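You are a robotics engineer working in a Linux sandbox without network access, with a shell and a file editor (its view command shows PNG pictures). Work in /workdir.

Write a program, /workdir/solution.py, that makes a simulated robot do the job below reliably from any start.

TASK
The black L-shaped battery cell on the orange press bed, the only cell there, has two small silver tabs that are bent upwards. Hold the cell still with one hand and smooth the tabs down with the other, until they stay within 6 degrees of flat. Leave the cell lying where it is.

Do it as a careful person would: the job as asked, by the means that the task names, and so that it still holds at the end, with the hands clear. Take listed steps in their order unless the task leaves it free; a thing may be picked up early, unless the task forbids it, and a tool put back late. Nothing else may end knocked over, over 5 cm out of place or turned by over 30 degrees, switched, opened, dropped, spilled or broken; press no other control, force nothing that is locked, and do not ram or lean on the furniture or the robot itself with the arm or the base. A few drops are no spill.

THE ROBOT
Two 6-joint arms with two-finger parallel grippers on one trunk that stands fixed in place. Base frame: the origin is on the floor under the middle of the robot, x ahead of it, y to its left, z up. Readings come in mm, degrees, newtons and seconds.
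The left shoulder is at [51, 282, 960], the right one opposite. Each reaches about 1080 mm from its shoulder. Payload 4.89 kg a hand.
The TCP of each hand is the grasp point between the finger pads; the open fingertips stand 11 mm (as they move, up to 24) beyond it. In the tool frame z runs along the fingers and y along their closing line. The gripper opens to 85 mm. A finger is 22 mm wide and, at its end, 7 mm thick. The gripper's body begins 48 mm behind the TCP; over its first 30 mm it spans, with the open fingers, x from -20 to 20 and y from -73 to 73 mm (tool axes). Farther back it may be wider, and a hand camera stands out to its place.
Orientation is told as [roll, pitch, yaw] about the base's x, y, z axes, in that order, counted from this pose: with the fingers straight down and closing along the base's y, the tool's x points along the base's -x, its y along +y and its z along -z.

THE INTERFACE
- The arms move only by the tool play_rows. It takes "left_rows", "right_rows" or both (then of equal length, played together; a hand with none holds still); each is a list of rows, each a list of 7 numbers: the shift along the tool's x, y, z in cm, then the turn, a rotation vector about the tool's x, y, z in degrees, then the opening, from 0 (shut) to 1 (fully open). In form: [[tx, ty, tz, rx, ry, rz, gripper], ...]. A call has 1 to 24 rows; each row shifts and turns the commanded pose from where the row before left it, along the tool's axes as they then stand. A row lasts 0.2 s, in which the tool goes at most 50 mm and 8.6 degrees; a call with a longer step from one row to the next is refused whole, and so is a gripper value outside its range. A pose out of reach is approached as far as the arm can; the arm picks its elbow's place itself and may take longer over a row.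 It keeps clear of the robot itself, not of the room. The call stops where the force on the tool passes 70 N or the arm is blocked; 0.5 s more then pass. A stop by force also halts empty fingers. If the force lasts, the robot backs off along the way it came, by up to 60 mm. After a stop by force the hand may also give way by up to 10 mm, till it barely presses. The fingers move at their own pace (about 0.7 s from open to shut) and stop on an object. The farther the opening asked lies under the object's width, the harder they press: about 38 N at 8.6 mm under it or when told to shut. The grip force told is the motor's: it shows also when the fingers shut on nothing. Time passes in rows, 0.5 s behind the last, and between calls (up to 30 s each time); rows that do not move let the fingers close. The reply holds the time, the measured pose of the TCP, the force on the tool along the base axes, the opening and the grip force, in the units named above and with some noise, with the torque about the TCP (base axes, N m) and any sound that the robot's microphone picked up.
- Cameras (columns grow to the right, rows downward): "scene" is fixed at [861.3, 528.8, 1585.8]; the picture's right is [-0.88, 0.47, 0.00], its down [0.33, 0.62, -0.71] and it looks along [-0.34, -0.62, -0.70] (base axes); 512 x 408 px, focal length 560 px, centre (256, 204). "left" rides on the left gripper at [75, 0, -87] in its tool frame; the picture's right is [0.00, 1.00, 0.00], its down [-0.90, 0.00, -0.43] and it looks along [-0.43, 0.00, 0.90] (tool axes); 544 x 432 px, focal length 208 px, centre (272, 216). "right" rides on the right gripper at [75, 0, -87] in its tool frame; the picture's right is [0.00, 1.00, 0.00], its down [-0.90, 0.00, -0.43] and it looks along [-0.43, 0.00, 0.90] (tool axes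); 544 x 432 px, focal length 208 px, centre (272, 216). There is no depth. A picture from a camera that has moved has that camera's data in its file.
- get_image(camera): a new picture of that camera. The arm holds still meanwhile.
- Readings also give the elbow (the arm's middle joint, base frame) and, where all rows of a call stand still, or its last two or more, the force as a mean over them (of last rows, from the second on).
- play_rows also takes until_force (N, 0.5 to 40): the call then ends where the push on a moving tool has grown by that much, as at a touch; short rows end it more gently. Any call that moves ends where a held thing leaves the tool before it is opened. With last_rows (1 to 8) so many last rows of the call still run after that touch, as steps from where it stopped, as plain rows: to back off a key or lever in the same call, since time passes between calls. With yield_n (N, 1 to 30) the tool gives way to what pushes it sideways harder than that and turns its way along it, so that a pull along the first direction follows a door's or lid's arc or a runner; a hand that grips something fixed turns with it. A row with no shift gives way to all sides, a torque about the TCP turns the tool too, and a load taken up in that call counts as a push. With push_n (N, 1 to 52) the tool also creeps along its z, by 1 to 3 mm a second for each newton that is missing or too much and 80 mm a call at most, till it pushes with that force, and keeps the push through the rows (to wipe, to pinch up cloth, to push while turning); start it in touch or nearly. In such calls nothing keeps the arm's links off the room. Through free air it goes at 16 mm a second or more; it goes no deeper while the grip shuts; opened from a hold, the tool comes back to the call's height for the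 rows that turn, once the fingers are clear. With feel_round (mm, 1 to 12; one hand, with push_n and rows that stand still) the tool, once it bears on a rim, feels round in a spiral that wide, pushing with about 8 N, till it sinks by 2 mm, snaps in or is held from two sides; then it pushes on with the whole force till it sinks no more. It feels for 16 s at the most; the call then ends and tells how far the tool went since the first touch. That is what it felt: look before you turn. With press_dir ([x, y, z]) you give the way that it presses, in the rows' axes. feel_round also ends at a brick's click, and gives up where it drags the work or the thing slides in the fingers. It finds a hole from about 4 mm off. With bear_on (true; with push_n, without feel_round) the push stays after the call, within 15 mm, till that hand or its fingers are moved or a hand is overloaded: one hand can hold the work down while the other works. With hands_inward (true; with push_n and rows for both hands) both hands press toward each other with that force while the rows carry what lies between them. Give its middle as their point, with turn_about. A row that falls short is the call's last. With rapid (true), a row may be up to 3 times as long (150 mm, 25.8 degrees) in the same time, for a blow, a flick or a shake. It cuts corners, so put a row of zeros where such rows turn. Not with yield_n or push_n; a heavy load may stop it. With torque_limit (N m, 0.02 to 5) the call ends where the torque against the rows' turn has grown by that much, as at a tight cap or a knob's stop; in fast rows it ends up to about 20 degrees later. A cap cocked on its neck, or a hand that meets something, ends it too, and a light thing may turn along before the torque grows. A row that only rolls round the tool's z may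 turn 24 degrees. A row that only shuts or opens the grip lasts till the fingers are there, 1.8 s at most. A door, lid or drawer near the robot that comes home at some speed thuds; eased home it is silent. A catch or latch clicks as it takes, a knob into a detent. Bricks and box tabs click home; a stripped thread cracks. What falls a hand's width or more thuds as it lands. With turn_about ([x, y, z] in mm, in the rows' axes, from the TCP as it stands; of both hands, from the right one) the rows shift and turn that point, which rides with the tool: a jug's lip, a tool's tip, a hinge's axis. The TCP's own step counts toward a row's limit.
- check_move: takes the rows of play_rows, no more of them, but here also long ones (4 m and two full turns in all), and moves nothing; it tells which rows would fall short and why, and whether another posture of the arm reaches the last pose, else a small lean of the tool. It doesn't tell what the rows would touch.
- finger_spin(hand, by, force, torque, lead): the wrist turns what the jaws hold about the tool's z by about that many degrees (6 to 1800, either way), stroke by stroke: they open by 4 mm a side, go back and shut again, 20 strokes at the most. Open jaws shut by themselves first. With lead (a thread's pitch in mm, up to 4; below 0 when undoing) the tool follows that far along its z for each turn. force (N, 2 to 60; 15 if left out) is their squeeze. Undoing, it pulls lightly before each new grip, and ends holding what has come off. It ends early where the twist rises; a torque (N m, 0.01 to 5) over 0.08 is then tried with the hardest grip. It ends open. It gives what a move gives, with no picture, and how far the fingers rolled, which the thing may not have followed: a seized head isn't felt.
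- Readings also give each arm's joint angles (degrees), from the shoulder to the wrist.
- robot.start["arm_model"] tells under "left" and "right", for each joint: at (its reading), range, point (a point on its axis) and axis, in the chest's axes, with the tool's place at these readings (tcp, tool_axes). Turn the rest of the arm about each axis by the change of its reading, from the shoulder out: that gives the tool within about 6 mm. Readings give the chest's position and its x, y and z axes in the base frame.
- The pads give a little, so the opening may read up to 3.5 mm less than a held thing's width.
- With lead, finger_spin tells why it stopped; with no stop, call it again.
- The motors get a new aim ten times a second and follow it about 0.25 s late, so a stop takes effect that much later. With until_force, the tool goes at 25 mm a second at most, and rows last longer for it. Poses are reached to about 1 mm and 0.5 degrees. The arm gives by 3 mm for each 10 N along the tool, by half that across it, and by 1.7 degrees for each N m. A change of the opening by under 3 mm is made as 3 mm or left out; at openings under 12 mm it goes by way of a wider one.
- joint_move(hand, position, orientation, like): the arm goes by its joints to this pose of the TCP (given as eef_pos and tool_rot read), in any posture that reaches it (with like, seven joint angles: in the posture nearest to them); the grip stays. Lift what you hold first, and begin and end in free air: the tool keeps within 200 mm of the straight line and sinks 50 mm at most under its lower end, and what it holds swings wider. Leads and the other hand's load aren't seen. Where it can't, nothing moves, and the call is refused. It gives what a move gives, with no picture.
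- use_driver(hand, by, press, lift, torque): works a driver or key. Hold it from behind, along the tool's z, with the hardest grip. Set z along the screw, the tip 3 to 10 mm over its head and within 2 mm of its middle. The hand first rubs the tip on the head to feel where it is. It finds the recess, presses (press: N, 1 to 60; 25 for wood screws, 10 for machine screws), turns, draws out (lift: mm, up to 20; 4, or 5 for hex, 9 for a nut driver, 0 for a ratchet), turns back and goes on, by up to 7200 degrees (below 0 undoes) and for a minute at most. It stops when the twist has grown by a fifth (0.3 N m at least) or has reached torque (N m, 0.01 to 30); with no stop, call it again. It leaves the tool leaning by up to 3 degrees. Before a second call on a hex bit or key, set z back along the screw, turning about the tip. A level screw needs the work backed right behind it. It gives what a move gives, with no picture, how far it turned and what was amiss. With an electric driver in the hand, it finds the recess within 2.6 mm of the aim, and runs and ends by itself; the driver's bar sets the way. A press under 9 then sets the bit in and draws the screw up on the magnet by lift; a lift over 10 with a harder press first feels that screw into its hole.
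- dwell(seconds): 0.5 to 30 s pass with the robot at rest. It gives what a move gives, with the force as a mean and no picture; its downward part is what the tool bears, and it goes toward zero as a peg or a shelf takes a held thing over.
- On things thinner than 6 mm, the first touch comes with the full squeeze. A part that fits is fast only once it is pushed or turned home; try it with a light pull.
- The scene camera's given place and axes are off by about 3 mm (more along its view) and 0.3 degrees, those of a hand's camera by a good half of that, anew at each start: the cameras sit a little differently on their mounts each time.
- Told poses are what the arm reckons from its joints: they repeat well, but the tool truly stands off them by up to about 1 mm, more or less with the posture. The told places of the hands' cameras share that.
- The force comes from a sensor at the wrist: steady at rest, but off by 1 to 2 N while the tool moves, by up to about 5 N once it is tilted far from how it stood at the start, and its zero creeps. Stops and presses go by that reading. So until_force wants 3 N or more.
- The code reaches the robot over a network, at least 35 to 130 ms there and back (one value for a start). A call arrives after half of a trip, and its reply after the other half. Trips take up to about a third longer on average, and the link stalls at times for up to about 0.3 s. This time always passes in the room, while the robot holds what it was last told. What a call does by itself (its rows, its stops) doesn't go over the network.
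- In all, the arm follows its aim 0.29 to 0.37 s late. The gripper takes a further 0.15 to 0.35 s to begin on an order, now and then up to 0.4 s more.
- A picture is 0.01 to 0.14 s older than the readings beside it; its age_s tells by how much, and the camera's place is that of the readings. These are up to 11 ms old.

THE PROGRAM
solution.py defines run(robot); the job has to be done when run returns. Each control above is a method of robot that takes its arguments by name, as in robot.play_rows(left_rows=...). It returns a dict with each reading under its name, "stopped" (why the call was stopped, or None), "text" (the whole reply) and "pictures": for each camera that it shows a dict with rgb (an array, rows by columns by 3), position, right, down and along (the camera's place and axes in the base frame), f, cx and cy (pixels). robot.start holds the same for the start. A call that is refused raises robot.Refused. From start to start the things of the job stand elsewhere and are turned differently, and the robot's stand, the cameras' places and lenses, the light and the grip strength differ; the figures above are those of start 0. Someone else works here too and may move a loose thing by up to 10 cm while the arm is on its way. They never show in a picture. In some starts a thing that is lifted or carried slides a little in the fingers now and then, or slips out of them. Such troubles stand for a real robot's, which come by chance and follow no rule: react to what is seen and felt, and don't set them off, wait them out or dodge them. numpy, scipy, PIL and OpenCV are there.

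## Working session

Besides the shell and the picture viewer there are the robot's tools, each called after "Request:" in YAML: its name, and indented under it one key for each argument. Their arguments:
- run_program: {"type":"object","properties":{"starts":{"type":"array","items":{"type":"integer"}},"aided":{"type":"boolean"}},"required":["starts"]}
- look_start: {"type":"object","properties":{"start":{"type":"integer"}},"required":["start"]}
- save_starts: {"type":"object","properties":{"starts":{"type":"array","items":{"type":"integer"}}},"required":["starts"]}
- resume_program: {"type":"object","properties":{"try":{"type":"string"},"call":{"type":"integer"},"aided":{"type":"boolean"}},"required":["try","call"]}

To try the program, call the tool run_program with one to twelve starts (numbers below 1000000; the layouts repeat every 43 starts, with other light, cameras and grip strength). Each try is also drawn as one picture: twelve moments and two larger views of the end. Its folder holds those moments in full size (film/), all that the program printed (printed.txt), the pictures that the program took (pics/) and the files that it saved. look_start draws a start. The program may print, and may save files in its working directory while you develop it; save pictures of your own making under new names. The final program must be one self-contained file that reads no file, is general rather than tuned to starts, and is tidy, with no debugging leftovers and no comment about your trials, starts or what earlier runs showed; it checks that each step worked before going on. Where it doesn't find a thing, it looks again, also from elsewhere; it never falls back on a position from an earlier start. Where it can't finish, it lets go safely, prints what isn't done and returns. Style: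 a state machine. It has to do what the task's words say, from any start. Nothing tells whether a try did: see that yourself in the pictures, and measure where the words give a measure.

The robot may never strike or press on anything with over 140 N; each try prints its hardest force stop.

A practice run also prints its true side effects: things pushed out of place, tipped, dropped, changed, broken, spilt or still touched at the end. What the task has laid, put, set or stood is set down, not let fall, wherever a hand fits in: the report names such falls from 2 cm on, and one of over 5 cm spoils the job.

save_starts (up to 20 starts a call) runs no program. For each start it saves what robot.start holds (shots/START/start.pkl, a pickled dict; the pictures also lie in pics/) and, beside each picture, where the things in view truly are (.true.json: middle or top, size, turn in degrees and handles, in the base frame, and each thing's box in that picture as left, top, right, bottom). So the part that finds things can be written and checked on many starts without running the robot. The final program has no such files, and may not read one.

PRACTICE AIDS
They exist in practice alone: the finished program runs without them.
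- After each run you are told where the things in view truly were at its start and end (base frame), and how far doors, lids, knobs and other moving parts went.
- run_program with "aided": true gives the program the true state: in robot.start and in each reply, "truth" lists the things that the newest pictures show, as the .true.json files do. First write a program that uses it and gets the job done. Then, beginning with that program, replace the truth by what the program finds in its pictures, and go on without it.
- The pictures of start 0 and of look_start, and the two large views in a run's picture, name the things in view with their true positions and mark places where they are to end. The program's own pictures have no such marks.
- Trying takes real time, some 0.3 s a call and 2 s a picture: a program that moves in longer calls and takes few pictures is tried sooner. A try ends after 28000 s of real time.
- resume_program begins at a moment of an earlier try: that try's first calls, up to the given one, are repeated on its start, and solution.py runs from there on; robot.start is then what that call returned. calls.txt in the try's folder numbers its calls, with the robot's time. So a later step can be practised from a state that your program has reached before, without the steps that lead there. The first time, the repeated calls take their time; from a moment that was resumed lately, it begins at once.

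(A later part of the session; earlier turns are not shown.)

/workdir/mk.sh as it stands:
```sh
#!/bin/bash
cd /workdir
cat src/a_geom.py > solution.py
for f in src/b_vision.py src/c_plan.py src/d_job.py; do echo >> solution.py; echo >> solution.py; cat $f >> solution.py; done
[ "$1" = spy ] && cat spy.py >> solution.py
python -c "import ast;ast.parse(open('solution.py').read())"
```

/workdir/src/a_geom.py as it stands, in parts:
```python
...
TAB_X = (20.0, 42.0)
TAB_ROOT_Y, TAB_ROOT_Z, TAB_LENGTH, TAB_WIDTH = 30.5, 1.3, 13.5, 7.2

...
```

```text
truly, parts that move: cell tabs turns from 0 (shut) to 20 (open) degrees: 18 at the start, -4 to 18 on the way, 4.6 at the end; cell tabs turns from 0 (shut) to 20 (open) degrees: 12.7 at the start, 12.7 to 12.7 on the way, 12.7 at the end; cell tabs turns from 0 (shut) to 20 (open) degrees: 17.4 at the start, 17.4 to 17.4 on the way, 17.4 at the end; green press button slides from 0 (shut) to 3 (open) mm: -0 at the start, -0 to -0 on the way, -0 at the end; counter reset button slides from 0 (shut) to 2 (open) mm: -0 at the start, -0 to -0 on the way, -0 at the end; cell tabs turns from 0 (shut) to 20 (open) degrees: 18 at the start, 18 to 18 on the way, 18 at the end; press ram slides from 0 (shut) to 10 (open) mm: 0 at the start, 0 to 0 on the way, 0 at the end; press power switch turns from -22 (shut) to 22 (open) degrees: 22 at the start, 22 to 22 on the way, 22 at the end
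Done: the tabs stay at 3.8 degrees.

start 4320: the program ran to its end; ended at 69 s after 55 calls; force stops 0; side effects: none; picture: runs/020_start4320/film.png
truly, at the start (base frame, mm): battery cell middle [400.0, -25.0, 877.0], turned 152.0 degrees; cell tabs middle [355.0, -43.0, 878.0], turned to 18.0 degrees (shut 0.0, open 20.0); desk fan vanes middle [763.0, -155.0, 1075.0], turned to 0.0 degrees (shut 0.0, open 180.0); battery cell middle [527.0, 153.0, 862.0], turned -89.0 degrees; cell tabs middle [368.0, 119.0, 863.0], turned to 12.7 degrees (shut 0.0, open 20.0); cell tabs middle [565.0, 123.0, 863.0], turned to 16.5 degrees (shut 0.0, open 20.0); press ram middle [529.0, -100.0, 931.0], slid to 0.0 (shut 0.0, open 10.0); cell tray middle [426.0, 213.0, 861.0], turned -89.0 degrees; cell tabs middle [463.0, 245.0, 863.0], turned to 17.4 degrees (shut 0.0, open 20.0); cell tray middle [426.0, 213.0, 852.0], turned -89.0 degrees; battery cell middle [330.0, 149.0, 862.0], turned -89.0 degrees; parts bin middle [718.0, -394.0, 854.0], turned -90.0 degrees; cell tray middle [426.0, 213.0, 842.0], turned -89.0 degrees; cell tabs middle [364.0, 243.0, 863.0], turned to 17.4 degrees (shut 0.0, open 20.0); battery cell middle [426.0, 275.0, 862.0], turned -88.0 degrees; cell tabs middle [562.0, 247.0, 863.0], turned to 17.4 degrees (shut 0.0, open 20.0)
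truly, at the end (base frame, mm): battery cell middle [400.0, -25.0, 877.0], turned 152.0 degrees; cell tabs middle [356.0, -43.0, 877.0], turned to 4.6 degrees (shut 0.0, open 20.0); cell tabs middle [368.0, 119.0, 863.0], turned to 12.7 degrees (shut 0.0, open 20.0); battery cell middle [330.0, 149.0, 862.0], turned -89.0 degrees; green press button middle [368.0, -160.0, 836.0], slid to -0.0 (shut 0.0, open 3.0); counter reset button middle [371.0, -108.0, 836.0], slid to -0.0 (shut 0.0, open 2.0); press ram middle [529.0, -100.0, 931.0], slid to 0.0 (shut 0.0, open 10.0); press power switch middle [348.0, -170.0, 789.0], turned to 22.0 degrees (shut -22.0, open 22.0); cell tray middle [426.0, 213.0, 861.0], turned -89.0 degrees; cell tray middle [426.0, 213.0, 852.0], turned -89.0 degrees; battery cell middle [527.0, 153.0, 862.0], turned -89.0 degrees; cell tray middle [426.0, 213.0, 842.0], turned -89.0 degrees; battery cell middle [327.0, 272.0, 862.0], turned -89.0 degrees; cell tray middle [426.0, 213.0, 833.0], turned -89.0 degrees; cell tray middle [426.0, 213.0, 823.0], turned -89.0 degrees; battery cell middle [426.0, 275.0, 862.0], turned -88.0 degrees
truly, parts that move: cell tabs turns from 0 (shut) to 20 (open) degrees: 18 at the start, 18 to 18 on the way, 18 at the end; desk fan vanes turns from 0 (shut) to 180 (open) degrees: 0 at the start, 0 to 0 on the way, 0 at the end; cell tabs turns from 0 (shut) to 20 (open) degrees: 12.7 at the start, 12.7 to 12.7 on the way, 12.7 at the end; cell tabs turns from 0 (shut) to 20 (open) degrees: 16.5 at the start, 16.5 to 16.5 on the way, 16.5 at the end; press ram slides from 0 (shut) to 10 (open) mm: 0 at the start, 0 to 0 on the way, 0 at the end; cell tabs turns from 0 (shut) to 20 (open) degrees: 17.4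 at the start, 17.4 to 17.4 on the way, 17.4 at the end; cell tabs turns from 0 (shut) to 20 (open) degrees: 17.4 at the start, 17.4 to 17.4 on the way, 17.4 at the end; cell tabs turns from 0 (shut) to 20 (open) degrees: 17.4 at the start, 17.4 to 17.4 on the way, 17.4 at the end
Done: the tabs stay at 3.8 degrees.

start 4326: the program ran to its end; ended at 73 s after 54 calls; force stops 0; side effects: none; picture: runs/020_start4326/film.png
truly, at the start (base frame, mm): battery cell middle [757.0, 48.0, 877.0], turned -139.0 degrees; cell tabs middle [758.0, 0.0, 878.0], turned to 18.0 degrees (shut 0.0, open 20.0); battery cell middle [680.0, 249.0, 862.0], turned -89.0 degrees; battery cell middle [677.0, 372.0, 862.0], turned -89.0 degrees; cell tabs middle [718.0, 219.0, 863.0], turned to 12.7 degrees (shut 0.0, open 20.0); cell tabs middle [714.0, 343.0, 863.0], turned to 17.4 degrees (shut 0.0, open 20.0); cell tray middle [776.0, 313.0, 861.0], turned -89.0 degrees; battery cell middle [776.0, 375.0, 862.0], turned -88.0 degrees; cell tray middle [776.0, 313.0, 852.0], turned -89.0 degrees; cell tray middle [776.0, 313.0, 842.0], turned -89.0 degrees; green press button middle [718.0, -60.0, 836.0], slid to -0.0 (shut 0.0, open 3.0); cell tray middle [776.0, 313.0, 833.0], turned -89.0 degrees; cell tray middle [776.0, 313.0, 823.0], turned -89.0 degrees; cell tabs middle [813.0, 345.0, 863.0], turned to 17.4 degrees (shut 0.0, open 20.0); cell tray middle [776.0, 313.0, 814.0], turned -89.0 degrees; press power switch middle [698.0, -70.0, 789.0], turned to 22.0 degrees (shut -22.0, open 22.0)
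truly, at the end (base frame, mm): battery cell middle [757.0, 48.0, 877.0], turned -139.0 degrees; cell tabs middle [758.0, 0.0, 877.0], turned to 4.6 degrees (shut 0.0, open 20.0); cell tabs middle [718.0, 219.0, 863.0], turned to 12.7 degrees (shut 0.0, open 20.0); battery cell middle [680.0, 249.0, 862.0], turned -89.0 degrees; green press button middle [718.0, -60.0, 836.0], slid to -0.0 (shut 0.0, open 3.0); counter reset button middle [721.0, -8.0, 836.0], slid to -0.0 (shut 0.0, open 2.0); press ram middle [879.0, 0.0, 931.0], slid to 0.0 (shut 0.0, open 10.0); press power switch middle [698.0, -70.0, 789.0], turned to 22.0 degrees (shut -22.0, open 22.0); cell tray middle [776.0, 313.0, 861.0], turned -89.0 degrees; cell tabs middle [714.0, 343.0, 863.0], turned to 17.4 degrees (shut 0.0, open 20.0); cell tray middle [776.0, 313.0, 852.0], turned -89.0 degrees; cell tray middle [776.0, 313.0, 842.0], turned -89.0 degrees; battery cell middle [878.0, 253.0, 862.0], turned -89.0 degrees; battery cell middle [677.0, 372.0, 862.0], turned -89.0 degrees; cell tray middle [776.0, 313.0, 833.0], turned -89.0 degrees; cell tray middle [776.0, 313.0, 823.0], turned -89.0 degrees
truly, parts that move: cell tabs turns from 0 (shut) to 20 (open) degrees: 18 at the start, -4 to 18 on the way, 4.6 at the end; cell tabs turns from 0 (shut) to 20 (open) degrees: 12.7 at the start, 12.7 to 12.7 on the way, 12.7 at the end; cell tabs turns from 0 (shut) to 20 (open) degrees: 17.4 at the start, 17.4 to 17.4 on the way, 17.4 at the end; green press button slides from 0 (shut) to 3 (open) mm: -0 at the start, -0 to -0 on the way, -0 at the end; cell tabs turns from 0 (shut) to 20 (open) degrees: 17.4 at the start, 17.4 to 17.4 on the way, 17.4 at the end; press power switch turns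 from -22 (shut) to 22 (open) degrees: 22 at the start, 22 to 22 on the way, 22 at the end; press ram slides from 0 (shut) to 10 (open) mm: 0 at the start, 0 to 0 on the way, 0 at the end; counter reset button slides from 0 (shut) to 2 (open) mm: -0 at the start, -0 to -0 on the way, -0 at the end
Done: the tabs stay at 3.8 degrees.

start 4328: the program ran to its end; ended at 61 s after 48 calls; force stops 0; side effects: none; picture: runs/020_start4328/film.png
truly, at the start (base frame, mm): battery cell middle [728.0, 78.0, 877.0], turned -31.0 degrees; cell tabs middle [773.0, 94.0, 878.0], turned to 18.0 degrees (shut 0.0, open 20.0); battery cell middle [630.0, 249.0, 862.0], turned -89.0 degrees; cell tabs middle [668.0, 219.0, 863.0], turned to 12.7 degrees (shut 0.0, open 20.0); battery cell middle [627.0, 372.0, 862.0], turned -89.0 degrees; cell tabs middle [664.0, 343.0, 863.0], turned to 17.4 degrees (shut 0.0, open 20.0); cell tray middle [726.0, 313.0, 861.0], turned -89.0 degrees; cell tray middle [726.0, 313.0, 852.0], turned -89.0 degrees; battery cell middle [726.0, 375.0, 862.0], turned -88.0 degrees; cell tray middle [726.0, 313.0, 842.0], turned -89.0 degrees; cell tray middle [726.0, 313.0, 833.0], turned -89.0 degrees; cell tray middle [726.0, 313.0, 823.0], turned -89.0 degrees; green press button middle [668.0, -60.0, 836.0], slid to -0.0 (shut 0.0, open 3.0); cell tabs middle [763.0, 345.0, 863.0], turned to 17.4 degrees (shut 0.0, open 20.0); cell tray middle [726.0, 313.0, 814.0], turned -89.0 degrees; cell tray middle [726.0, 313.0, 804.0], turned -89.0 degrees
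truly, at the end (base frame, mm): battery cell middle [728.0, 78.0, 877.0], turned -31.0 degrees; cell tabs middle [773.0, 94.0, 877.0], turned to 4.6 degrees (shut 0.0, open 20.0); cell tabs middle [668.0, 219.0, 863.0], turned to 12.7 degrees (shut 0.0, open 20.0); battery cell middle [630.0, 249.0, 862.0], turned -89.0 degrees; green press button middle [668.0, -60.0, 836.0], slid to -0.0 (shut 0.0, open 3.0); counter reset button middle [671.0, -8.0, 836.0], slid to -0.0 (shut 0.0, open 2.0); press ram middle [829.0, 0.0, 931.0], slid to 0.0 (shut 0.0, open 10.0); press power switch middle [648.0, -70.0, 789.0], turned to 22.0 degrees (shut -22.0, open 22.0); cell tray middle [726.0, 313.0, 861.0], turned -89.0 degrees; cell tray middle [726.0, 313.0, 852.0], turned -89.0 degrees; battery cell middle [828.0, 253.0, 862.0], turned -89.0 degrees; cell tray middle [726.0, 313.0, 842.0], turned -89.0 degrees; battery cell middle [627.0, 372.0, 862.0], turned -89.0 degrees; cell tray middle [726.0, 313.0, 833.0], turned -89.0 degrees; cell tray middle [726.0, 313.0, 823.0], turned -89.0 degrees; battery cell middle [726.0, 375.0, 862.0], turned -88.0 degrees
truly, parts that move: cell tabs turns from 0 (shut) to 20 (open) degrees: 18 at the start, -4 to 18 on the way, 4.6 at the end; cell tabs turns from 0 (shut) to 20 (open) degrees: 12.7 at the start, 12.7 to 12.7 on the way, 12.7 at the end; cell tabs turns from 0 (shut) to 20 (open) degrees: 17.4 at the start, 17.4 to 17.4 on the way, 17.4 at the end; green press button slides from 0 (shut) to 3 (open) mm: -0 at the start, -0 to -0 on the way, -0 at the end; cell tabs turns from 0 (shut) to 20 (open) degrees: 17.4 at the start, 17.4 to 17.4 on the way, 17.4 at the end; cell tabs turns from 0 (shut) to 20 (open) degrees: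 18 at the start, 18 to 18 on the way, 18 at the end; press ram slides from 0 (shut) to 10 (open) mm: 0 at the start, 0 to 0 on the way, 0 at the end; press power switch turns from -22 (shut) to 22 (open) degrees: 22 at the start, 22 to 22 on the way, 22 at the end
Done: the tabs stay at 4.5 degrees.

start 4329: the program ran to its end; ended at 75 s after 55 calls; force stops 0; side effects: none; picture: runs/020_start4329/film.png
truly, at the start (base frame, mm): battery cell middle [902.0, -141.0, 877.0], turned 150.0 degrees; cell tabs middle [857.0, -158.0, 878.0], turned to 18.0 degrees (shut 0.0, open 20.0); green press button middle [868.0, -260.0, 836.0], slid to -0.0 (shut 0.0, open 3.0)
truly, at the end (base frame, mm): battery cell middle [902.0, -141.0, 877.0], turned 150.0 degrees; cell tabs middle [857.0, -158.0, 877.0], turned to 4.6 degrees (shut 0.0, open 20.0); cell tabs middle [868.0, 19.0, 863.0], turned to 12.7 degrees (shut 0.0, open 20.0); battery cell middle [830.0, 49.0, 862.0], turned -89.0 degrees; green press button middle [868.0, -260.0, 836.0], slid to -0.0 (shut 0.0, open 3.0); counter reset button middle [871.0, -208.0, 836.0], slid to -0.0 (shut 0.0, open 2.0); press ram middle [1029.0, -200.0, 931.0], slid to 0.0 (shut 0.0, open 10.0); press power switch middle [848.0, -270.0, 789.0], turned to 22.0 degrees (shut -22.0, open 22.0); cell tray middle [926.0, 113.0, 861.0], turned -89.0 degrees; cell tray middle [926.0, 113.0, 852.0], turned -89.0 degrees; battery cell middle [1027.0, 53.0, 862.0], turned -89.0 degrees; cell tray middle [926.0, 113.0, 842.0], turned -89.0 degrees; battery cell middle [827.0, 172.0, 862.0], turned -89.0 degrees; cell tray middle [926.0, 113.0, 833.0], turned -89.0 degrees; cell tray middle [926.0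, 113.0, 823.0], turned -89.0 degrees; battery cell middle [926.0, 175.0, 862.0], turned -88.0 degrees
truly, parts that move: cell tabs turns from 0 (shut) to 20 (open) degrees: 18 at the start, 18 to 18 on the way, 18 at the end; green press button slides from 0 (shut) to 3 (open) mm: -0 at the start, -0 to -0 on the way, -0 at the end; cell tabs turns from 0 (shut) to 20 (open) degrees: 18 at the start, -4 to 18 on the way, 4.6 at the end; cell tabs turns from 0 (shut) to 20 (open) degrees: 12.7 at the start, 12.7 to 12.7 on the way, 12.7 at the end; press ram slides from 0 (shut) to 10 (open) mm: 0 at the start, 0 to 0 on the way, 0 at the end; press power switch turns from -22 (shut) to 22 (open) degrees: 22 at the start, 22 to 22 on the way, 22 at the end; cell tabs turns from 0 (shut) to 20 (open) degrees: 17.4 at the start, 17.4 to 17.4 on the way, 17.4 at the end; cell tabs turns from 0 (shut) to 20 (open) degrees: 17.4 at the start, 17.4 to 17.4 on the way, 17.4 at the end
Done: the tabs stay at 3.5 degrees.

start 4332: the program ran to its end; ended at 71 s after 54 calls; force stops 0; side effects: none; picture: runs/020_start4332/film.png
truly, at the start (base frame, mm): battery cell middle [443.0, 19.0, 877.0], turned 88.0 degrees; cell tabs middle [407.0, 51.0, 878.0], turned to 18.0 degrees (shut 0.0, open 20.0); press ram middle [579.0, -50.0, 931.0], slid to 0.0 (shut 0.0, open 10.0); desk fan vanes middle [813.0, -105.0, 1075.0], turned to 0.0 degrees (shut 0.0, open 180.0); battery cell middle [574.0, 327.0, 862.0], turned -89.0 degrees; cell tabs middle [612.0, 297.0, 863.0], turned to 17.4 degrees (shut 0.0, open 20.0); cell tabs middle [513.0, 295.0, 863.0], turned to 17.4 degrees (shut 0.0, open 20.0); battery cell middle [475.0, 325.0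, 862.0], turned -88.0 degrees; green press button middle [418.0, -110.0, 836.0], slid to -0.0 (shut 0.0, open 3.0); cell tray middle [476.0, 263.0, 861.0], turned -89.0 degrees; cell tray middle [476.0, 263.0, 852.0], turned -89.0 degrees; battery cell middle [577.0, 203.0, 862.0], turned -89.0 degrees; cell tabs middle [414.0, 293.0, 863.0], turned to 17.4 degrees (shut 0.0, open 20.0); cell tray middle [476.0, 263.0, 842.0], turned -89.0 degrees; cell tray middle [476.0, 263.0, 833.0], turned -89.0 degrees; cell tabs middle [615.0, 174.0, 863.0], turned to 16.5 degrees (shut 0.0, open 20.0)
truly, at the end (base frame, mm): battery cell middle [443.0, 19.0, 877.0], turned 88.0 degrees; cell tabs middle [407.0, 51.0, 877.0], turned to 4.6 degrees (shut 0.0, open 20.0); cell tabs middle [418.0, 169.0, 863.0], turned to 12.7 degrees (shut 0.0, open 20.0); battery cell middle [380.0, 199.0, 862.0], turned -89.0 degrees; green press button middle [418.0, -110.0, 836.0], slid to -0.0 (shut 0.0, open 3.0); counter reset button middle [421.0, -58.0, 836.0], slid to -0.0 (shut 0.0, open 2.0); press ram middle [579.0, -50.0, 931.0], slid to 0.0 (shut 0.0, open 10.0); press power switch middle [398.0, -120.0, 789.0], turned to 22.0 degrees (shut -22.0, open 22.0); cell tray middle [476.0, 263.0, 861.0], turned -89.0 degrees; cell tabs middle [414.0, 293.0, 863.0], turned to 17.4 degrees (shut 0.0, open 20.0); cell tray middle [476.0, 263.0, 852.0], turned -89.0 degrees; battery cell middle [577.0, 203.0, 862.0], turned -89.0 degrees; cell tray middle [476.0, 263.0, 842.0], turned -89.0 degrees; battery cell middle [377.0, 323.0, 862.0], turned -88.0 degrees; cell tray middle [476.0, 263.0, 833.0], turned -89.0 degrees; cell tray middle [476.0, 263.0, 823.0], turned -89.0 degrees
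truly, parts that move: cell tabs turns from 0 (shut) to 20 (open) degrees: 18 at the start, -4 to 18 on the way, 4.6 at the end; press ram slides from 0 (shut) to 10 (open) mm: 0 at the start, 0 to 0 on the way, 0 at the end; desk fan vanes turns from 0 (shut) to 180 (open) degrees: 0 at the start, 0 to 0 on the way, 0 at the end; cell tabs turns from 0 (shut) to 20 (open) degrees: 17.4 at the start, 17.4 to 17.4 on the way, 17.4 at the end; cell tabs turns from 0 (shut) to 20 (open) degrees: 17.4 at the start, 17.4 to 17.4 on the way, 17.4 at the end; green press button slides from 0 (shut) to 3 (open) mm: -0 at the start, -0 to -0 on the way, -0 at the end; cell tabs turns from 0 (shut) to 20 (open) degrees: 17.4 at the start, 17.4 to 17.4 on the way, 17.4 at the end; cell tabs turns from 0 (shut) to 20 (open) degrees: 16.5 at the start, 16.5 to 16.5 on the way, 16.5 at the end
Done: the tabs stay at 4.5 degrees.
```

```bash
cd /workdir; sed -i 's/30.5, 1.3, 13.5, 7.2/30.5, 1.2, 13.5, 7.2/' src/a_geom.py; ./mk.sh; diff solution.py runs/020_start4301/solution.py
```

```text
43c43
< TAB_ROOT_Y, TAB_ROOT_Z, TAB_LENGTH, TAB_WIDTH = 30.5, 1.2, 13.5, 7.2
---
> TAB_ROOT_Y, TAB_ROOT_Z, TAB_LENGTH, TAB_WIDTH = 30.5, 1.3, 13.5, 7.2
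```

View /workdir/runs/020_start4328/film.png

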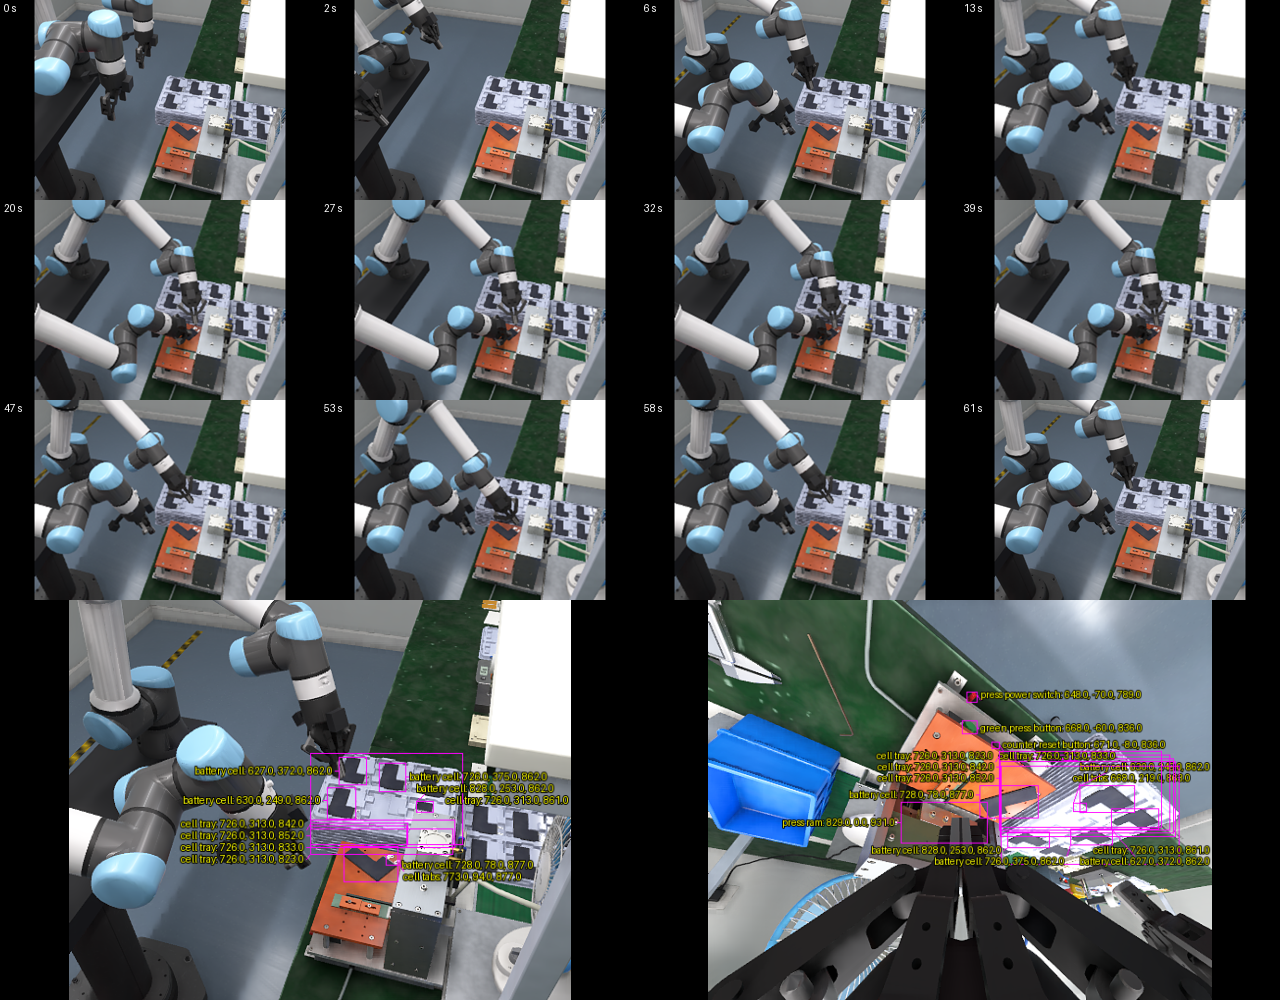

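Request:
run_program:
  starts: [8636,8638,8641,8642,8625,8627,8630,8631,8633,8634,8635,8637]

```text
start 8636: the program ran to its end; ended at 64 s after 52 calls; force stops 0; side effects: none; picture: runs/021_start8636/film.png
truly, at the start (base frame, mm): battery cell middle [755.0, 31.0, 877.0], turned -144.0 degrees; cell tabs middle [752.0, -17.0, 878.0], turned to 18.0 degrees (shut 0.0, open 20.0); battery cell middle [680.0, 249.0, 862.0], turned -89.0 degrees; battery cell middle [677.0, 372.0, 862.0], turned -89.0 degrees; cell tabs middle [714.0, 343.0, 863.0], turned to 17.4 degrees (shut 0.0, open 20.0); cell tabs middle [718.0, 219.0, 863.0], turned to 12.7 degrees (shut 0.0, open 20.0); cell tray middle [776.0, 313.0, 861.0], turned -89.0 degrees; battery cell middle [776.0, 375.0, 862.0], turned -88.0 degrees; cell tray middle [776.0, 313.0, 852.0], turned -89.0 degrees; cell tray middle [776.0, 313.0, 842.0], turned -89.0 degrees; cell tabs middle [813.0, 345.0, 863.0], turned to 17.4 degrees (shut 0.0, open 20.0); cell tray middle [776.0, 313.0, 833.0], turned -89.0 degrees; cell tray middle [776.0, 313.0, 823.0], turned -89.0 degrees; cell tray middle [776.0, 313.0, 814.0], turned -89.0 degrees; cell tray middle [776.0, 313.0, 804.0], turned -89.0 degrees; cell tray middle [776.0, 313.0, 795.0], turned -89.0 degrees
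truly, at the end (base frame, mm): battery cell middle [755.0, 38.0, 877.0], turned -144.0 degrees; cell tabs middle [751.0, -11.0, 877.0], turned to 4.6 degrees (shut 0.0, open 20.0); cell tabs middle [718.0, 219.0, 863.0], turned to 12.7 degrees (shut 0.0, open 20.0); battery cell middle [680.0, 249.0, 862.0], turned -89.0 degrees; green press button middle [718.0, -60.0, 836.0], slid to -0.0 (shut 0.0, open 3.0); counter reset button middle [721.0, -8.0, 836.0], slid to -0.0 (shut 0.0, open 2.0); press ram middle [879.0, 0.0, 931.0], slid to 0.0 (shut 0.0, open 10.0); press power switch middle [698.0, -70.0, 789.0], turned to 22.0 degrees (shut -22.0, open 22.0); cell tray middle [776.0, 313.0, 861.0], turned -89.0 degrees; cell tray middle [776.0, 313.0, 852.0], turned -89.0 degrees; battery cell middle [878.0, 253.0, 862.0], turned -89.0 degrees; cell tray middle [776.0, 313.0, 842.0], turned -89.0 degrees; battery cell middle [677.0, 372.0, 862.0], turned -89.0 degrees; cell tray middle [776.0, 313.0, 833.0], turned -89.0 degrees; cell tray middle [776.0, 313.0, 823.0], turned -89.0 degrees; battery cell middle [776.0, 375.0, 862.0], turned -88.0 degrees
truly, parts that move: cell tabs turns from 0 (shut) to 20 (open) degrees: 18 at the start, 17.9 to 18 on the way, 17.9 at the end; cell tabs turns from 0 (shut) to 20 (open) degrees: 17.4 at the start, 17.4 to 17.4 on the way, 17.4 at the end; cell tabs turns from 0 (shut) to 20 (open) degrees: 12.7 at the start, 12.7 to 12.7 on the way, 12.7 at the end; cell tabs turns from 0 (shut) to 20 (open) degrees: 17.4 at the start, 17.4 to 17.4 on the way, 17.4 at the end; green press button slides from 0 (shut) to 3 (open) mm: -0 at the start, -0 to -0 on the way, -0 at the end; press ram slides from 0 (shut) to 10 (open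) mm: 0 at the start, 0 to 0 on the way, 0 at the end; press power switch turns from -22 (shut) to 22 (open) degrees: 22 at the start, 22 to 22 on the way, 22 at the end; counter reset button slides from 0 (shut) to 2 (open) mm: -0 at the start, -0 to -0 on the way, -0 at the end
A tab lies over the fence; easing the cell off it by 7 mm.
Done: the tabs stay at 3.2 degrees.

start 8638: the program ran to its end; ended at 69 s after 54 calls; force stops 0; side effects: none; picture: runs/021_start8638/film.png
truly, at the start (base frame, mm): battery cell middle [817.0, 57.0, 877.0], turned -41.0 degrees; cell tabs middle [864.0, 65.0, 878.0], turned to 18.0 degrees (shut 0.0, open 20.0); battery cell middle [730.0, 249.0, 862.0], turned -89.0 degrees; battery cell middle [727.0, 372.0, 862.0], turned -89.0 degrees; green press button middle [768.0, -60.0, 836.0], slid to -0.0 (shut 0.0, open 3.0); cell tabs middle [768.0, 219.0, 863.0], turned to 12.7 degrees (shut 0.0, open 20.0); cell tabs middle [764.0, 343.0, 863.0], turned to 17.4 degrees (shut 0.0, open 20.0); counter reset button middle [771.0, -8.0, 836.0], slid to -0.0 (shut 0.0, open 2.0); digital caliper middle [793.0, -390.0, 763.0], turned -167.0 degrees; cell tray middle [826.0, 313.0, 861.0], turned -89.0 degrees; battery cell middle [826.0, 375.0, 862.0], turned -88.0 degrees; caliper thumb wheel middle [839.0, -384.0, 766.0], turned to 38.2 degrees (shut 0.0, open 360.0); cell tray middle [826.0, 313.0, 852.0], turned -89.0 degrees; cell tray middle [826.0, 313.0, 842.0], turned -89.0 degrees; cell tray middle [826.0, 313.0, 833.0], turned -89.0 degrees; 4 mm hex key middle [887.0, -257.0, 762.0], turned 33.0 degrees
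truly, at the end (base frame, mm): battery cell middle [817.0, 57.0, 877.0], turned -41.0 degrees; cell tabs middle [865.0, 65.0, 877.0], turned to 4.6 degrees (shut 0.0, open 20.0); cell tabs middle [768.0, 219.0, 863.0], turned to 12.7 degrees (shut 0.0, open 20.0); battery cell middle [730.0, 249.0, 862.0], turned -89.0 degrees; green press button middle [768.0, -60.0, 836.0], slid to -0.0 (shut 0.0, open 3.0); counter reset button middle [771.0, -8.0, 836.0], slid to -0.0 (shut 0.0, open 2.0); press ram middle [929.0, 0.0, 931.0], slid to 0.0 (shut 0.0, open 10.0); press power switch middle [748.0, -70.0, 789.0], turned to 22.0 degrees (shut -22.0, open 22.0); cell tray middle [826.0, 313.0, 861.0], turned -89.0 degrees; cell tray middle [826.0, 313.0, 852.0], turned -89.0 degrees; battery cell middle [928.0, 253.0, 862.0], turned -89.0 degrees; cell tray middle [826.0, 313.0, 842.0], turned -89.0 degrees; battery cell middle [727.0, 372.0, 862.0], turned -89.0 degrees; cell tray middle [826.0, 313.0, 833.0], turned -89.0 degrees; cell tray middle [826.0, 313.0, 823.0], turned -89.0 degrees; battery cell middle [826.0, 375.0, 862.0], turned -88.0 degrees
truly, parts that move: cell tabs turns from 0 (shut) to 20 (open) degrees: 18 at the start, -4 to 18 on the way, 4.6 at the end; green press button slides from 0 (shut) to 3 (open) mm: -0 at the start, -0 to -0 on the way, -0 at the end; cell tabs turns from 0 (shut) to 20 (open) degrees: 12.7 at the start, 12.7 to 12.7 on the way, 12.7 at the end; cell tabs turns from 0 (shut) to 20 (open) degrees: 17.4 at the start, 17.4 to 17.4 on the way, 17.4 at the end; counter reset button slides from 0 (shut) to 2 (open) mm: -0 at the start, -0 to -0 on the way, -0 at the end; caliper thumb wheel turns from 0 (shut) to 360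 (open) degrees: 38.2 at the start, 38.2 to 38.2 on the way, 38.2 at the end; cell tabs turns from 0 (shut) to 20 (open) degrees: 18 at the start, 18 to 18 on the way, 18 at the end; press ram slides from 0 (shut) to 10 (open) mm: 0 at the start, 0 to 0 on the way, 0 at the end
Done: the tabs stay at 4.2 degrees.

start 8641: the program ran to its end; ended at 73 s after 54 calls; force stops 0; side effects: none; picture: runs/021_start8641/film.png
truly, at the start (base frame, mm): battery cell middle [802.0, 70.0, 877.0], turned -53.0 degrees; cell tabs middle [850.0, 68.0, 878.0], turned to 18.0 degrees (shut 0.0, open 20.0); battery cell middle [727.0, 372.0, 862.0], turned -89.0 degrees; battery cell middle [730.0, 249.0, 862.0], turned -89.0 degrees; cell tabs middle [764.0, 343.0, 863.0], turned to 17.4 degrees (shut 0.0, open 20.0); green press button middle [768.0, -60.0, 836.0], slid to -0.0 (shut 0.0, open 3.0); cell tabs middle [768.0, 219.0, 863.0], turned to 12.7 degrees (shut 0.0, open 20.0); battery cell middle [826.0, 375.0, 862.0], turned -88.0 degrees; press power switch middle [748.0, -70.0, 789.0], turned to 22.0 degrees (shut -22.0, open 22.0); cell tray middle [826.0, 313.0, 861.0], turned -89.0 degrees; counter reset button middle [771.0, -8.0, 836.0], slid to -0.0 (shut 0.0, open 2.0); cell tray middle [826.0, 313.0, 852.0], turned -89.0 degrees; cell tray middle [826.0, 313.0, 842.0], turned -89.0 degrees; cell tray middle [826.0, 313.0, 833.0], turned -89.0 degrees; cell tray middle [826.0, 313.0, 823.0], turned -89.0 degrees; cell tabs middle [863.0, 345.0, 863.0], turned to 17.4 degrees (shut 0.0, open 20.0)
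truly, at the end (base frame, mm): battery cell middle [802.0, 70.0, 877.0], turned -53.0 degrees; cell tabs middle [850.0, 68.0, 877.0], turned to 4.6 degrees (shut 0.0, open 20.0); cell tabs middle [768.0, 219.0, 863.0], turned to 12.7 degrees (shut 0.0, open 20.0); battery cell middle [730.0, 249.0, 862.0], turned -89.0 degrees; green press button middle [768.0, -60.0, 836.0], slid to -0.0 (shut 0.0, open 3.0); counter reset button middle [771.0, -8.0, 836.0], slid to -0.0 (shut 0.0, open 2.0); press ram middle [929.0, 0.0, 931.0], slid to 0.0 (shut 0.0, open 10.0); press power switch middle [748.0, -70.0, 789.0], turned to 22.0 degrees (shut -22.0, open 22.0); cell tray middle [826.0, 313.0, 861.0], turned -89.0 degrees; cell tray middle [826.0, 313.0, 852.0], turned -89.0 degrees; battery cell middle [928.0, 253.0, 862.0], turned -89.0 degrees; cell tray middle [826.0, 313.0, 842.0], turned -89.0 degrees; battery cell middle [727.0, 372.0, 862.0], turned -89.0 degrees; cell tray middle [826.0, 313.0, 833.0], turned -89.0 degrees; cell tray middle [826.0, 313.0, 823.0], turned -89.0 degrees; cell tabs middle [863.0, 345.0, 863.0], turned to 17.4 degrees (shut 0.0, open 20.0)
truly, parts that move: cell tabs turns from 0 (shut) to 20 (open) degrees: 18 at the start, -4 to 18 on the way, 4.6 at the end; cell tabs turns from 0 (shut) to 20 (open) degrees: 17.4 at the start, 17.4 to 17.4 on the way, 17.4 at the end; green press button slides from 0 (shut) to 3 (open) mm: -0 at the start, -0 to -0 on the way, -0 at the end; cell tabs turns from 0 (shut) to 20 (open) degrees: 12.7 at the start, 12.7 to 12.7 on the way, 12.7 at the end; press power switch turns from -22 (shut) to 22 (open) degrees: 22 at the start, 22 to 22 on the way, 22 at the end; counter reset button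 slides from 0 (shut) to 2 (open) mm: -0 at the start, -0 to -0 on the way, -0 at the end; cell tabs turns from 0 (shut) to 20 (open) degrees: 17.4 at the start, 17.4 to 17.4 on the way, 17.4 at the end; cell tabs turns from 0 (shut) to 20 (open) degrees: 18 at the start, 18 to 18 on the way, 18 at the end
Done: the tabs stay at 3.8 degrees.

start 8642: the program ran to its end; ended at 72 s after 54 calls; force stops 0; side effects: none; picture: runs/021_start8642/film.png
truly, at the start (base frame, mm): battery cell middle [769.0, 47.0, 877.0], turned -157.0 degrees; cell tabs middle [755.0, 1.0, 878.0], turned to 18.0 degrees (shut 0.0, open 20.0); battery cell middle [680.0, 249.0, 862.0], turned -89.0 degrees; cell tabs middle [718.0, 219.0, 863.0], turned to 12.7 degrees (shut 0.0, open 20.0); battery cell middle [677.0, 372.0, 862.0], turned -89.0 degrees; cell tabs middle [714.0, 343.0, 863.0], turned to 17.4 degrees (shut 0.0, open 20.0); cell tray middle [776.0, 313.0, 861.0], turned -89.0 degrees; cell tray middle [776.0, 313.0, 852.0], turned -89.0 degrees; battery cell middle [776.0, 375.0, 862.0], turned -88.0 degrees; cell tray middle [776.0, 313.0, 842.0], turned -89.0 degrees; cell tray middle [776.0, 313.0, 833.0], turned -89.0 degrees; cell tabs middle [813.0, 345.0, 863.0], turned to 17.4 degrees (shut 0.0, open 20.0); cell tray middle [776.0, 313.0, 823.0], turned -89.0 degrees; cell tray middle [776.0, 313.0, 814.0], turned -89.0 degrees; cell tray middle [776.0, 313.0, 804.0], turned -89.0 degrees; battery cell middle [878.0, 253.0, 862.0], turned -89.0 degrees
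truly, at the end (base frame, mm): battery cell middle [769.0, 47.0, 877.0], turned -157.0 degrees; cell tabs middle [755.0, 1.0, 877.0], turned to 4.6 degrees (shut 0.0, open 20.0); cell tabs middle [718.0, 219.0, 863.0], turned to 12.7 degrees (shut 0.0, open 20.0); battery cell middle [680.0, 249.0, 862.0], turned -89.0 degrees; green press button middle [718.0, -60.0, 836.0], slid to -0.0 (shut 0.0, open 3.0); counter reset button middle [721.0, -8.0, 836.0], slid to -0.0 (shut 0.0, open 2.0); press ram middle [879.0, 0.0, 931.0], slid to 0.0 (shut 0.0, open 10.0); press power switch middle [698.0, -70.0, 789.0], turned to 22.0 degrees (shut -22.0, open 22.0); cell tray middle [776.0, 313.0, 861.0], turned -89.0 degrees; cell tray middle [776.0, 313.0, 852.0], turned -89.0 degrees; cell tray middle [776.0, 313.0, 842.0], turned -89.0 degrees; battery cell middle [878.0, 253.0, 862.0], turned -89.0 degrees; battery cell middle [677.0, 372.0, 862.0], turned -89.0 degrees; cell tray middle [776.0, 313.0, 833.0], turned -89.0 degrees; cell tray middle [776.0, 313.0, 823.0], turned -89.0 degrees; battery cell middle [776.0, 375.0, 862.0], turned -88.0 degrees
truly, parts that move: cell tabs turns from 0 (shut) to 20 (open) degrees: 18 at the start, -4 to 18 on the way, 4.6 at the end; cell tabs turns from 0 (shut) to 20 (open) degrees: 12.7 at the start, 12.7 to 12.7 on the way, 12.7 at the end; cell tabs turns from 0 (shut) to 20 (open) degrees: 17.4 at the start, 17.4 to 17.4 on the way, 17.4 at the end; cell tabs turns from 0 (shut) to 20 (open) degrees: 17.4 at the start, 17.4 to 17.4 on the way, 17.4 at the end; cell tabs turns from 0 (shut) to 20 (open) degrees: 18 at the start, 4.6 to 18 on the way, 4.6 at the end; green press button slides from 0 (shut) to 3 (open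) mm: -0 at the start, -0 to -0 on the way, -0 at the end; press ram slides from 0 (shut) to 10 (open) mm: 0 at the start, 0 to 0 on the way, 0 at the end; press power switch turns from -22 (shut) to 22 (open) degrees: 22 at the start, 22 to 22 on the way, 22 at the end
Done: the tabs stay at 4.8 degrees.

start 8625: the program ran to its end; ended at 72 s after 54 calls; force stops 0; side effects: none; picture: runs/021_start8625/film.png
truly, at the start (base frame, mm): battery cell middle [797.0, 50.0, 877.0], turned -168.0 degrees; cell tabs middle [774.0, 7.0, 878.0], turned to 17.8 degrees (shut 0.0, open 20.0); battery cell middle [680.0, 249.0, 862.0], turned -89.0 degrees; cell tabs middle [718.0, 219.0, 863.0], turned to 12.7 degrees (shut 0.0, open 20.0); green press button middle [718.0, -60.0, 836.0], slid to -0.0 (shut 0.0, open 3.0); battery cell middle [677.0, 372.0, 862.0], turned -89.0 degrees; counter reset button middle [721.0, -8.0, 836.0], slid to -0.0 (shut 0.0, open 2.0); cell tray middle [776.0, 313.0, 861.0], turned -89.0 degrees; cell tray middle [776.0, 313.0, 852.0], turned -89.0 degrees; cell tray middle [776.0, 313.0, 842.0], turned -89.0 degrees; battery cell middle [776.0, 375.0, 862.0], turned -88.0 degrees; cell tray middle [776.0, 313.0, 833.0], turned -89.0 degrees; cell tray middle [776.0, 313.0, 823.0], turned -89.0 degrees; press ram middle [879.0, 0.0, 931.0], slid to 0.0 (shut 0.0, open 10.0); cell tray middle [776.0, 313.0, 814.0], turned -89.0 degrees; cell tabs middle [813.0, 345.0, 863.0], turned to 17.4 degrees (shut 0.0, open 20.0)
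truly, at the end (base frame, mm): battery cell middle [797.0, 50.0, 877.0], turned -168.0 degrees; cell tabs middle [774.0, 7.0, 877.0], turned to 4.6 degrees (shut 0.0, open 20.0); cell tabs middle [718.0, 219.0, 863.0], turned to 12.7 degrees (shut 0.0, open 20.0); battery cell middle [680.0, 249.0, 862.0], turned -89.0 degrees; green press button middle [718.0, -60.0, 836.0], slid to -0.0 (shut 0.0, open 3.0); counter reset button middle [721.0, -8.0, 836.0], slid to -0.0 (shut 0.0, open 2.0); press ram middle [879.0, 0.0, 931.0], slid to 0.0 (shut 0.0, open 10.0); press power switch middle [698.0, -70.0, 789.0], turned to 22.0 degrees (shut -22.0, open 22.0); cell tray middle [776.0, 313.0, 861.0], turned -89.0 degrees; cell tray middle [776.0, 313.0, 852.0], turned -89.0 degrees; battery cell middle [878.0, 253.0, 862.0], turned -89.0 degrees; cell tray middle [776.0, 313.0, 842.0], turned -89.0 degrees; battery cell middle [677.0, 372.0, 862.0], turned -89.0 degrees; cell tray middle [776.0, 313.0, 833.0], turned -89.0 degrees; cell tray middle [776.0, 313.0, 823.0], turned -89.0 degrees; battery cell middle [776.0, 375.0, 862.0], turned -88.0 degrees
truly, parts that move: cell tabs turns from 0 (shut) to 20 (open) degrees: 17.8 at the start, -4 to 17.8 on the way, 4.6 at the end; cell tabs turns from 0 (shut) to 20 (open) degrees: 12.7 at the start, 12.7 to 12.7 on the way, 12.7 at the end; green press button slides from 0 (shut) to 3 (open) mm: -0 at the start, -0 to -0 on the way, -0 at the end; counter reset button slides from 0 (shut) to 2 (open) mm: -0 at the start, -0 to -0 on the way, -0 at the end; press ram slides from 0 (shut) to 10 (open) mm: 0 at the start, 0 to 0 on the way, 0 at the end; cell tabs turns from 0 (shut) to 20 (open) degrees: 17.4 at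 the start, 17.4 to 17.4 on the way, 17.4 at the end; press power switch turns from -22 (shut) to 22 (open) degrees: 22 at the start, 22 to 22 on the way, 22 at the end; cell tabs turns from 0 (shut) to 20 (open) degrees: 17.4 at the start, 17.4 to 17.4 on the way, 17.4 at the end
Done: the tabs stay at 5.0 degrees.

start 8627: the program ran to its end; ended at 80 s after 54 calls; force stops 0; side effects: none; picture: runs/021_start8627/film.png
truly, at the start (base frame, mm): battery cell middle [762.0, 62.0, 877.0], turned -126.0 degrees; cell tabs middle [774.0, 15.0, 878.0], turned to 18.0 degrees (shut 0.0, open 20.0); battery cell middle [680.0, 249.0, 862.0], turned -89.0 degrees; cell tabs middle [718.0, 219.0, 863.0], turned to 12.7 degrees (shut 0.0, open 20.0); battery cell middle [677.0, 372.0, 862.0], turned -89.0 degrees; cell tabs middle [714.0, 343.0, 863.0], turned to 17.4 degrees (shut 0.0, open 20.0); cell tray middle [776.0, 313.0, 861.0], turned -89.0 degrees; green press button middle [718.0, -60.0, 836.0], slid to -0.0 (shut 0.0, open 3.0); cell tray middle [776.0, 313.0, 852.0], turned -89.0 degrees; cell tray middle [776.0, 313.0, 842.0], turned -89.0 degrees; battery cell middle [776.0, 375.0, 862.0], turned -88.0 degrees; cell tray middle [776.0, 313.0, 833.0], turned -89.0 degrees; cell tray middle [776.0, 313.0, 823.0], turned -89.0 degrees; press power switch middle [698.0, -70.0, 789.0], turned to 22.0 degrees (shut -22.0, open 22.0); cell tabs middle [813.0, 345.0, 863.0], turned to 17.4 degrees (shut 0.0, open 20.0); cell tray middle [776.0, 313.0, 814.0], turned -89.0 degrees
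truly, at the end (base frame, mm): battery cell middle [762.0, 62.0, 877.0], turned -126.0 degrees; cell tabs middle [774.0, 15.0, 877.0], turned to 4.6 degrees (shut 0.0, open 20.0); cell tabs middle [718.0, 219.0, 863.0], turned to 12.7 degrees (shut 0.0, open 20.0); battery cell middle [680.0, 249.0, 862.0], turned -89.0 degrees; green press button middle [718.0, -60.0, 836.0], slid to -0.0 (shut 0.0, open 3.0); counter reset button middle [721.0, -8.0, 836.0], slid to -0.0 (shut 0.0, open 2.0); press ram middle [879.0, 0.0, 931.0], slid to 0.0 (shut 0.0, open 10.0); press power switch middle [698.0, -70.0, 789.0], turned to 22.0 degrees (shut -22.0, open 22.0); cell tray middle [776.0, 313.0, 861.0], turned -89.0 degrees; cell tabs middle [714.0, 343.0, 863.0], turned to 17.4 degrees (shut 0.0, open 20.0); cell tray middle [776.0, 313.0, 852.0], turned -89.0 degrees; battery cell middle [878.0, 253.0, 862.0], turned -89.0 degrees; cell tray middle [776.0, 313.0, 842.0], turned -89.0 degrees; battery cell middle [677.0, 372.0, 862.0], turned -89.0 degrees; cell tray middle [776.0, 313.0, 833.0], turned -89.0 degrees; cell tray middle [776.0, 313.0, 823.0], turned -89.0 degrees
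truly, parts that move: cell tabs turns from 0 (shut) to 20 (open) degrees: 18 at the start, -4 to 18 on the way, 4.6 at the end; cell tabs turns from 0 (shut) to 20 (open) degrees: 12.7 at the start, 12.7 to 12.7 on the way, 12.7 at the end; cell tabs turns from 0 (shut) to 20 (open) degrees: 17.4 at the start, 17.4 to 17.4 on the way, 17.4 at the end; green press button slides from 0 (shut) to 3 (open) mm: -0 at the start, -0 to -0 on the way, -0 at the end; press power switch turns from -22 (shut) to 22 (open) degrees: 22 at the start, 22 to 22 on the way, 22 at the end; cell tabs turns from 0 (shut) to 20 (open) degrees: 17.4 at the start, 17.4 to 17.4 on the way, 17.4 at the end; press ram slides from 0 (shut) to 10 (open) mm: 0 at the start, 0 to 0 on the way, 0 at the end; counter reset button slides from 0 (shut) to 2 (open) mm: -0 at the start, -0 to -0 on the way, -0 at the end
Done: the tabs stay at 4.0 degrees.

start 8630: the program ran to its end; ended at 76 s after 54 calls; force stops 0; side effects: none; picture: runs/021_start8630/film.png
truly, at the start (base frame, mm): battery cell middle [754.0, 54.0, 877.0], turned 110.0 degrees; cell tabs middle [709.0, 70.0, 878.0], turned to 18.0 degrees (shut 0.0, open 20.0); battery cell middle [680.0, 249.0, 862.0], turned -89.0 degrees; battery cell middle [677.0, 372.0, 862.0], turned -89.0 degrees; cell tabs middle [714.0, 343.0, 863.0], turned to 17.4 degrees (shut 0.0, open 20.0); cell tabs middle [718.0, 219.0, 863.0], turned to 12.7 degrees (shut 0.0, open 20.0); green press button middle [718.0, -60.0, 836.0], slid to -0.0 (shut 0.0, open 3.0); cell tray middle [776.0, 313.0, 861.0], turned -89.0 degrees; battery cell middle [776.0, 375.0, 862.0], turned -88.0 degrees; cell tray middle [776.0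, 313.0, 852.0], turned -89.0 degrees; cell tray middle [776.0, 313.0, 842.0], turned -89.0 degrees; press power switch middle [698.0, -70.0, 789.0], turned to 22.0 degrees (shut -22.0, open 22.0); cell tray middle [776.0, 313.0, 833.0], turned -89.0 degrees; cell tray middle [776.0, 313.0, 823.0], turned -89.0 degrees; cell tabs middle [813.0, 345.0, 863.0], turned to 17.4 degrees (shut 0.0, open 20.0); cell tray middle [776.0, 313.0, 814.0], turned -89.0 degrees
truly, at the end (base frame, mm): battery cell middle [754.0, 54.0, 877.0], turned 110.0 degrees; cell tabs middle [708.0, 70.0, 877.0], turned to 4.6 degrees (shut 0.0, open 20.0); cell tabs middle [718.0, 219.0, 863.0], turned to 12.7 degrees (shut 0.0, open 20.0); battery cell middle [680.0, 249.0, 862.0], turned -89.0 degrees; green press button middle [718.0, -60.0, 836.0], slid to -0.0 (shut 0.0, open 3.0); counter reset button middle [721.0, -8.0, 836.0], slid to -0.0 (shut 0.0, open 2.0); press ram middle [879.0, 0.0, 931.0], slid to 0.0 (shut 0.0, open 10.0); press power switch middle [698.0, -70.0, 789.0], turned to 22.0 degrees (shut -22.0, open 22.0); cell tray middle [776.0, 313.0, 861.0], turned -89.0 degrees; cell tabs middle [714.0, 343.0, 863.0], turned to 17.4 degrees (shut 0.0, open 20.0); cell tray middle [776.0, 313.0, 852.0], turned -89.0 degrees; battery cell middle [878.0, 253.0, 862.0], turned -89.0 degrees; cell tray middle [776.0, 313.0, 842.0], turned -89.0 degrees; battery cell middle [677.0, 372.0, 862.0], turned -89.0 degrees; cell tray middle [776.0, 313.0, 833.0], turned -89.0 degrees; cell tray middle [776.0, 313.0, 823.0], turned -89.0 degrees
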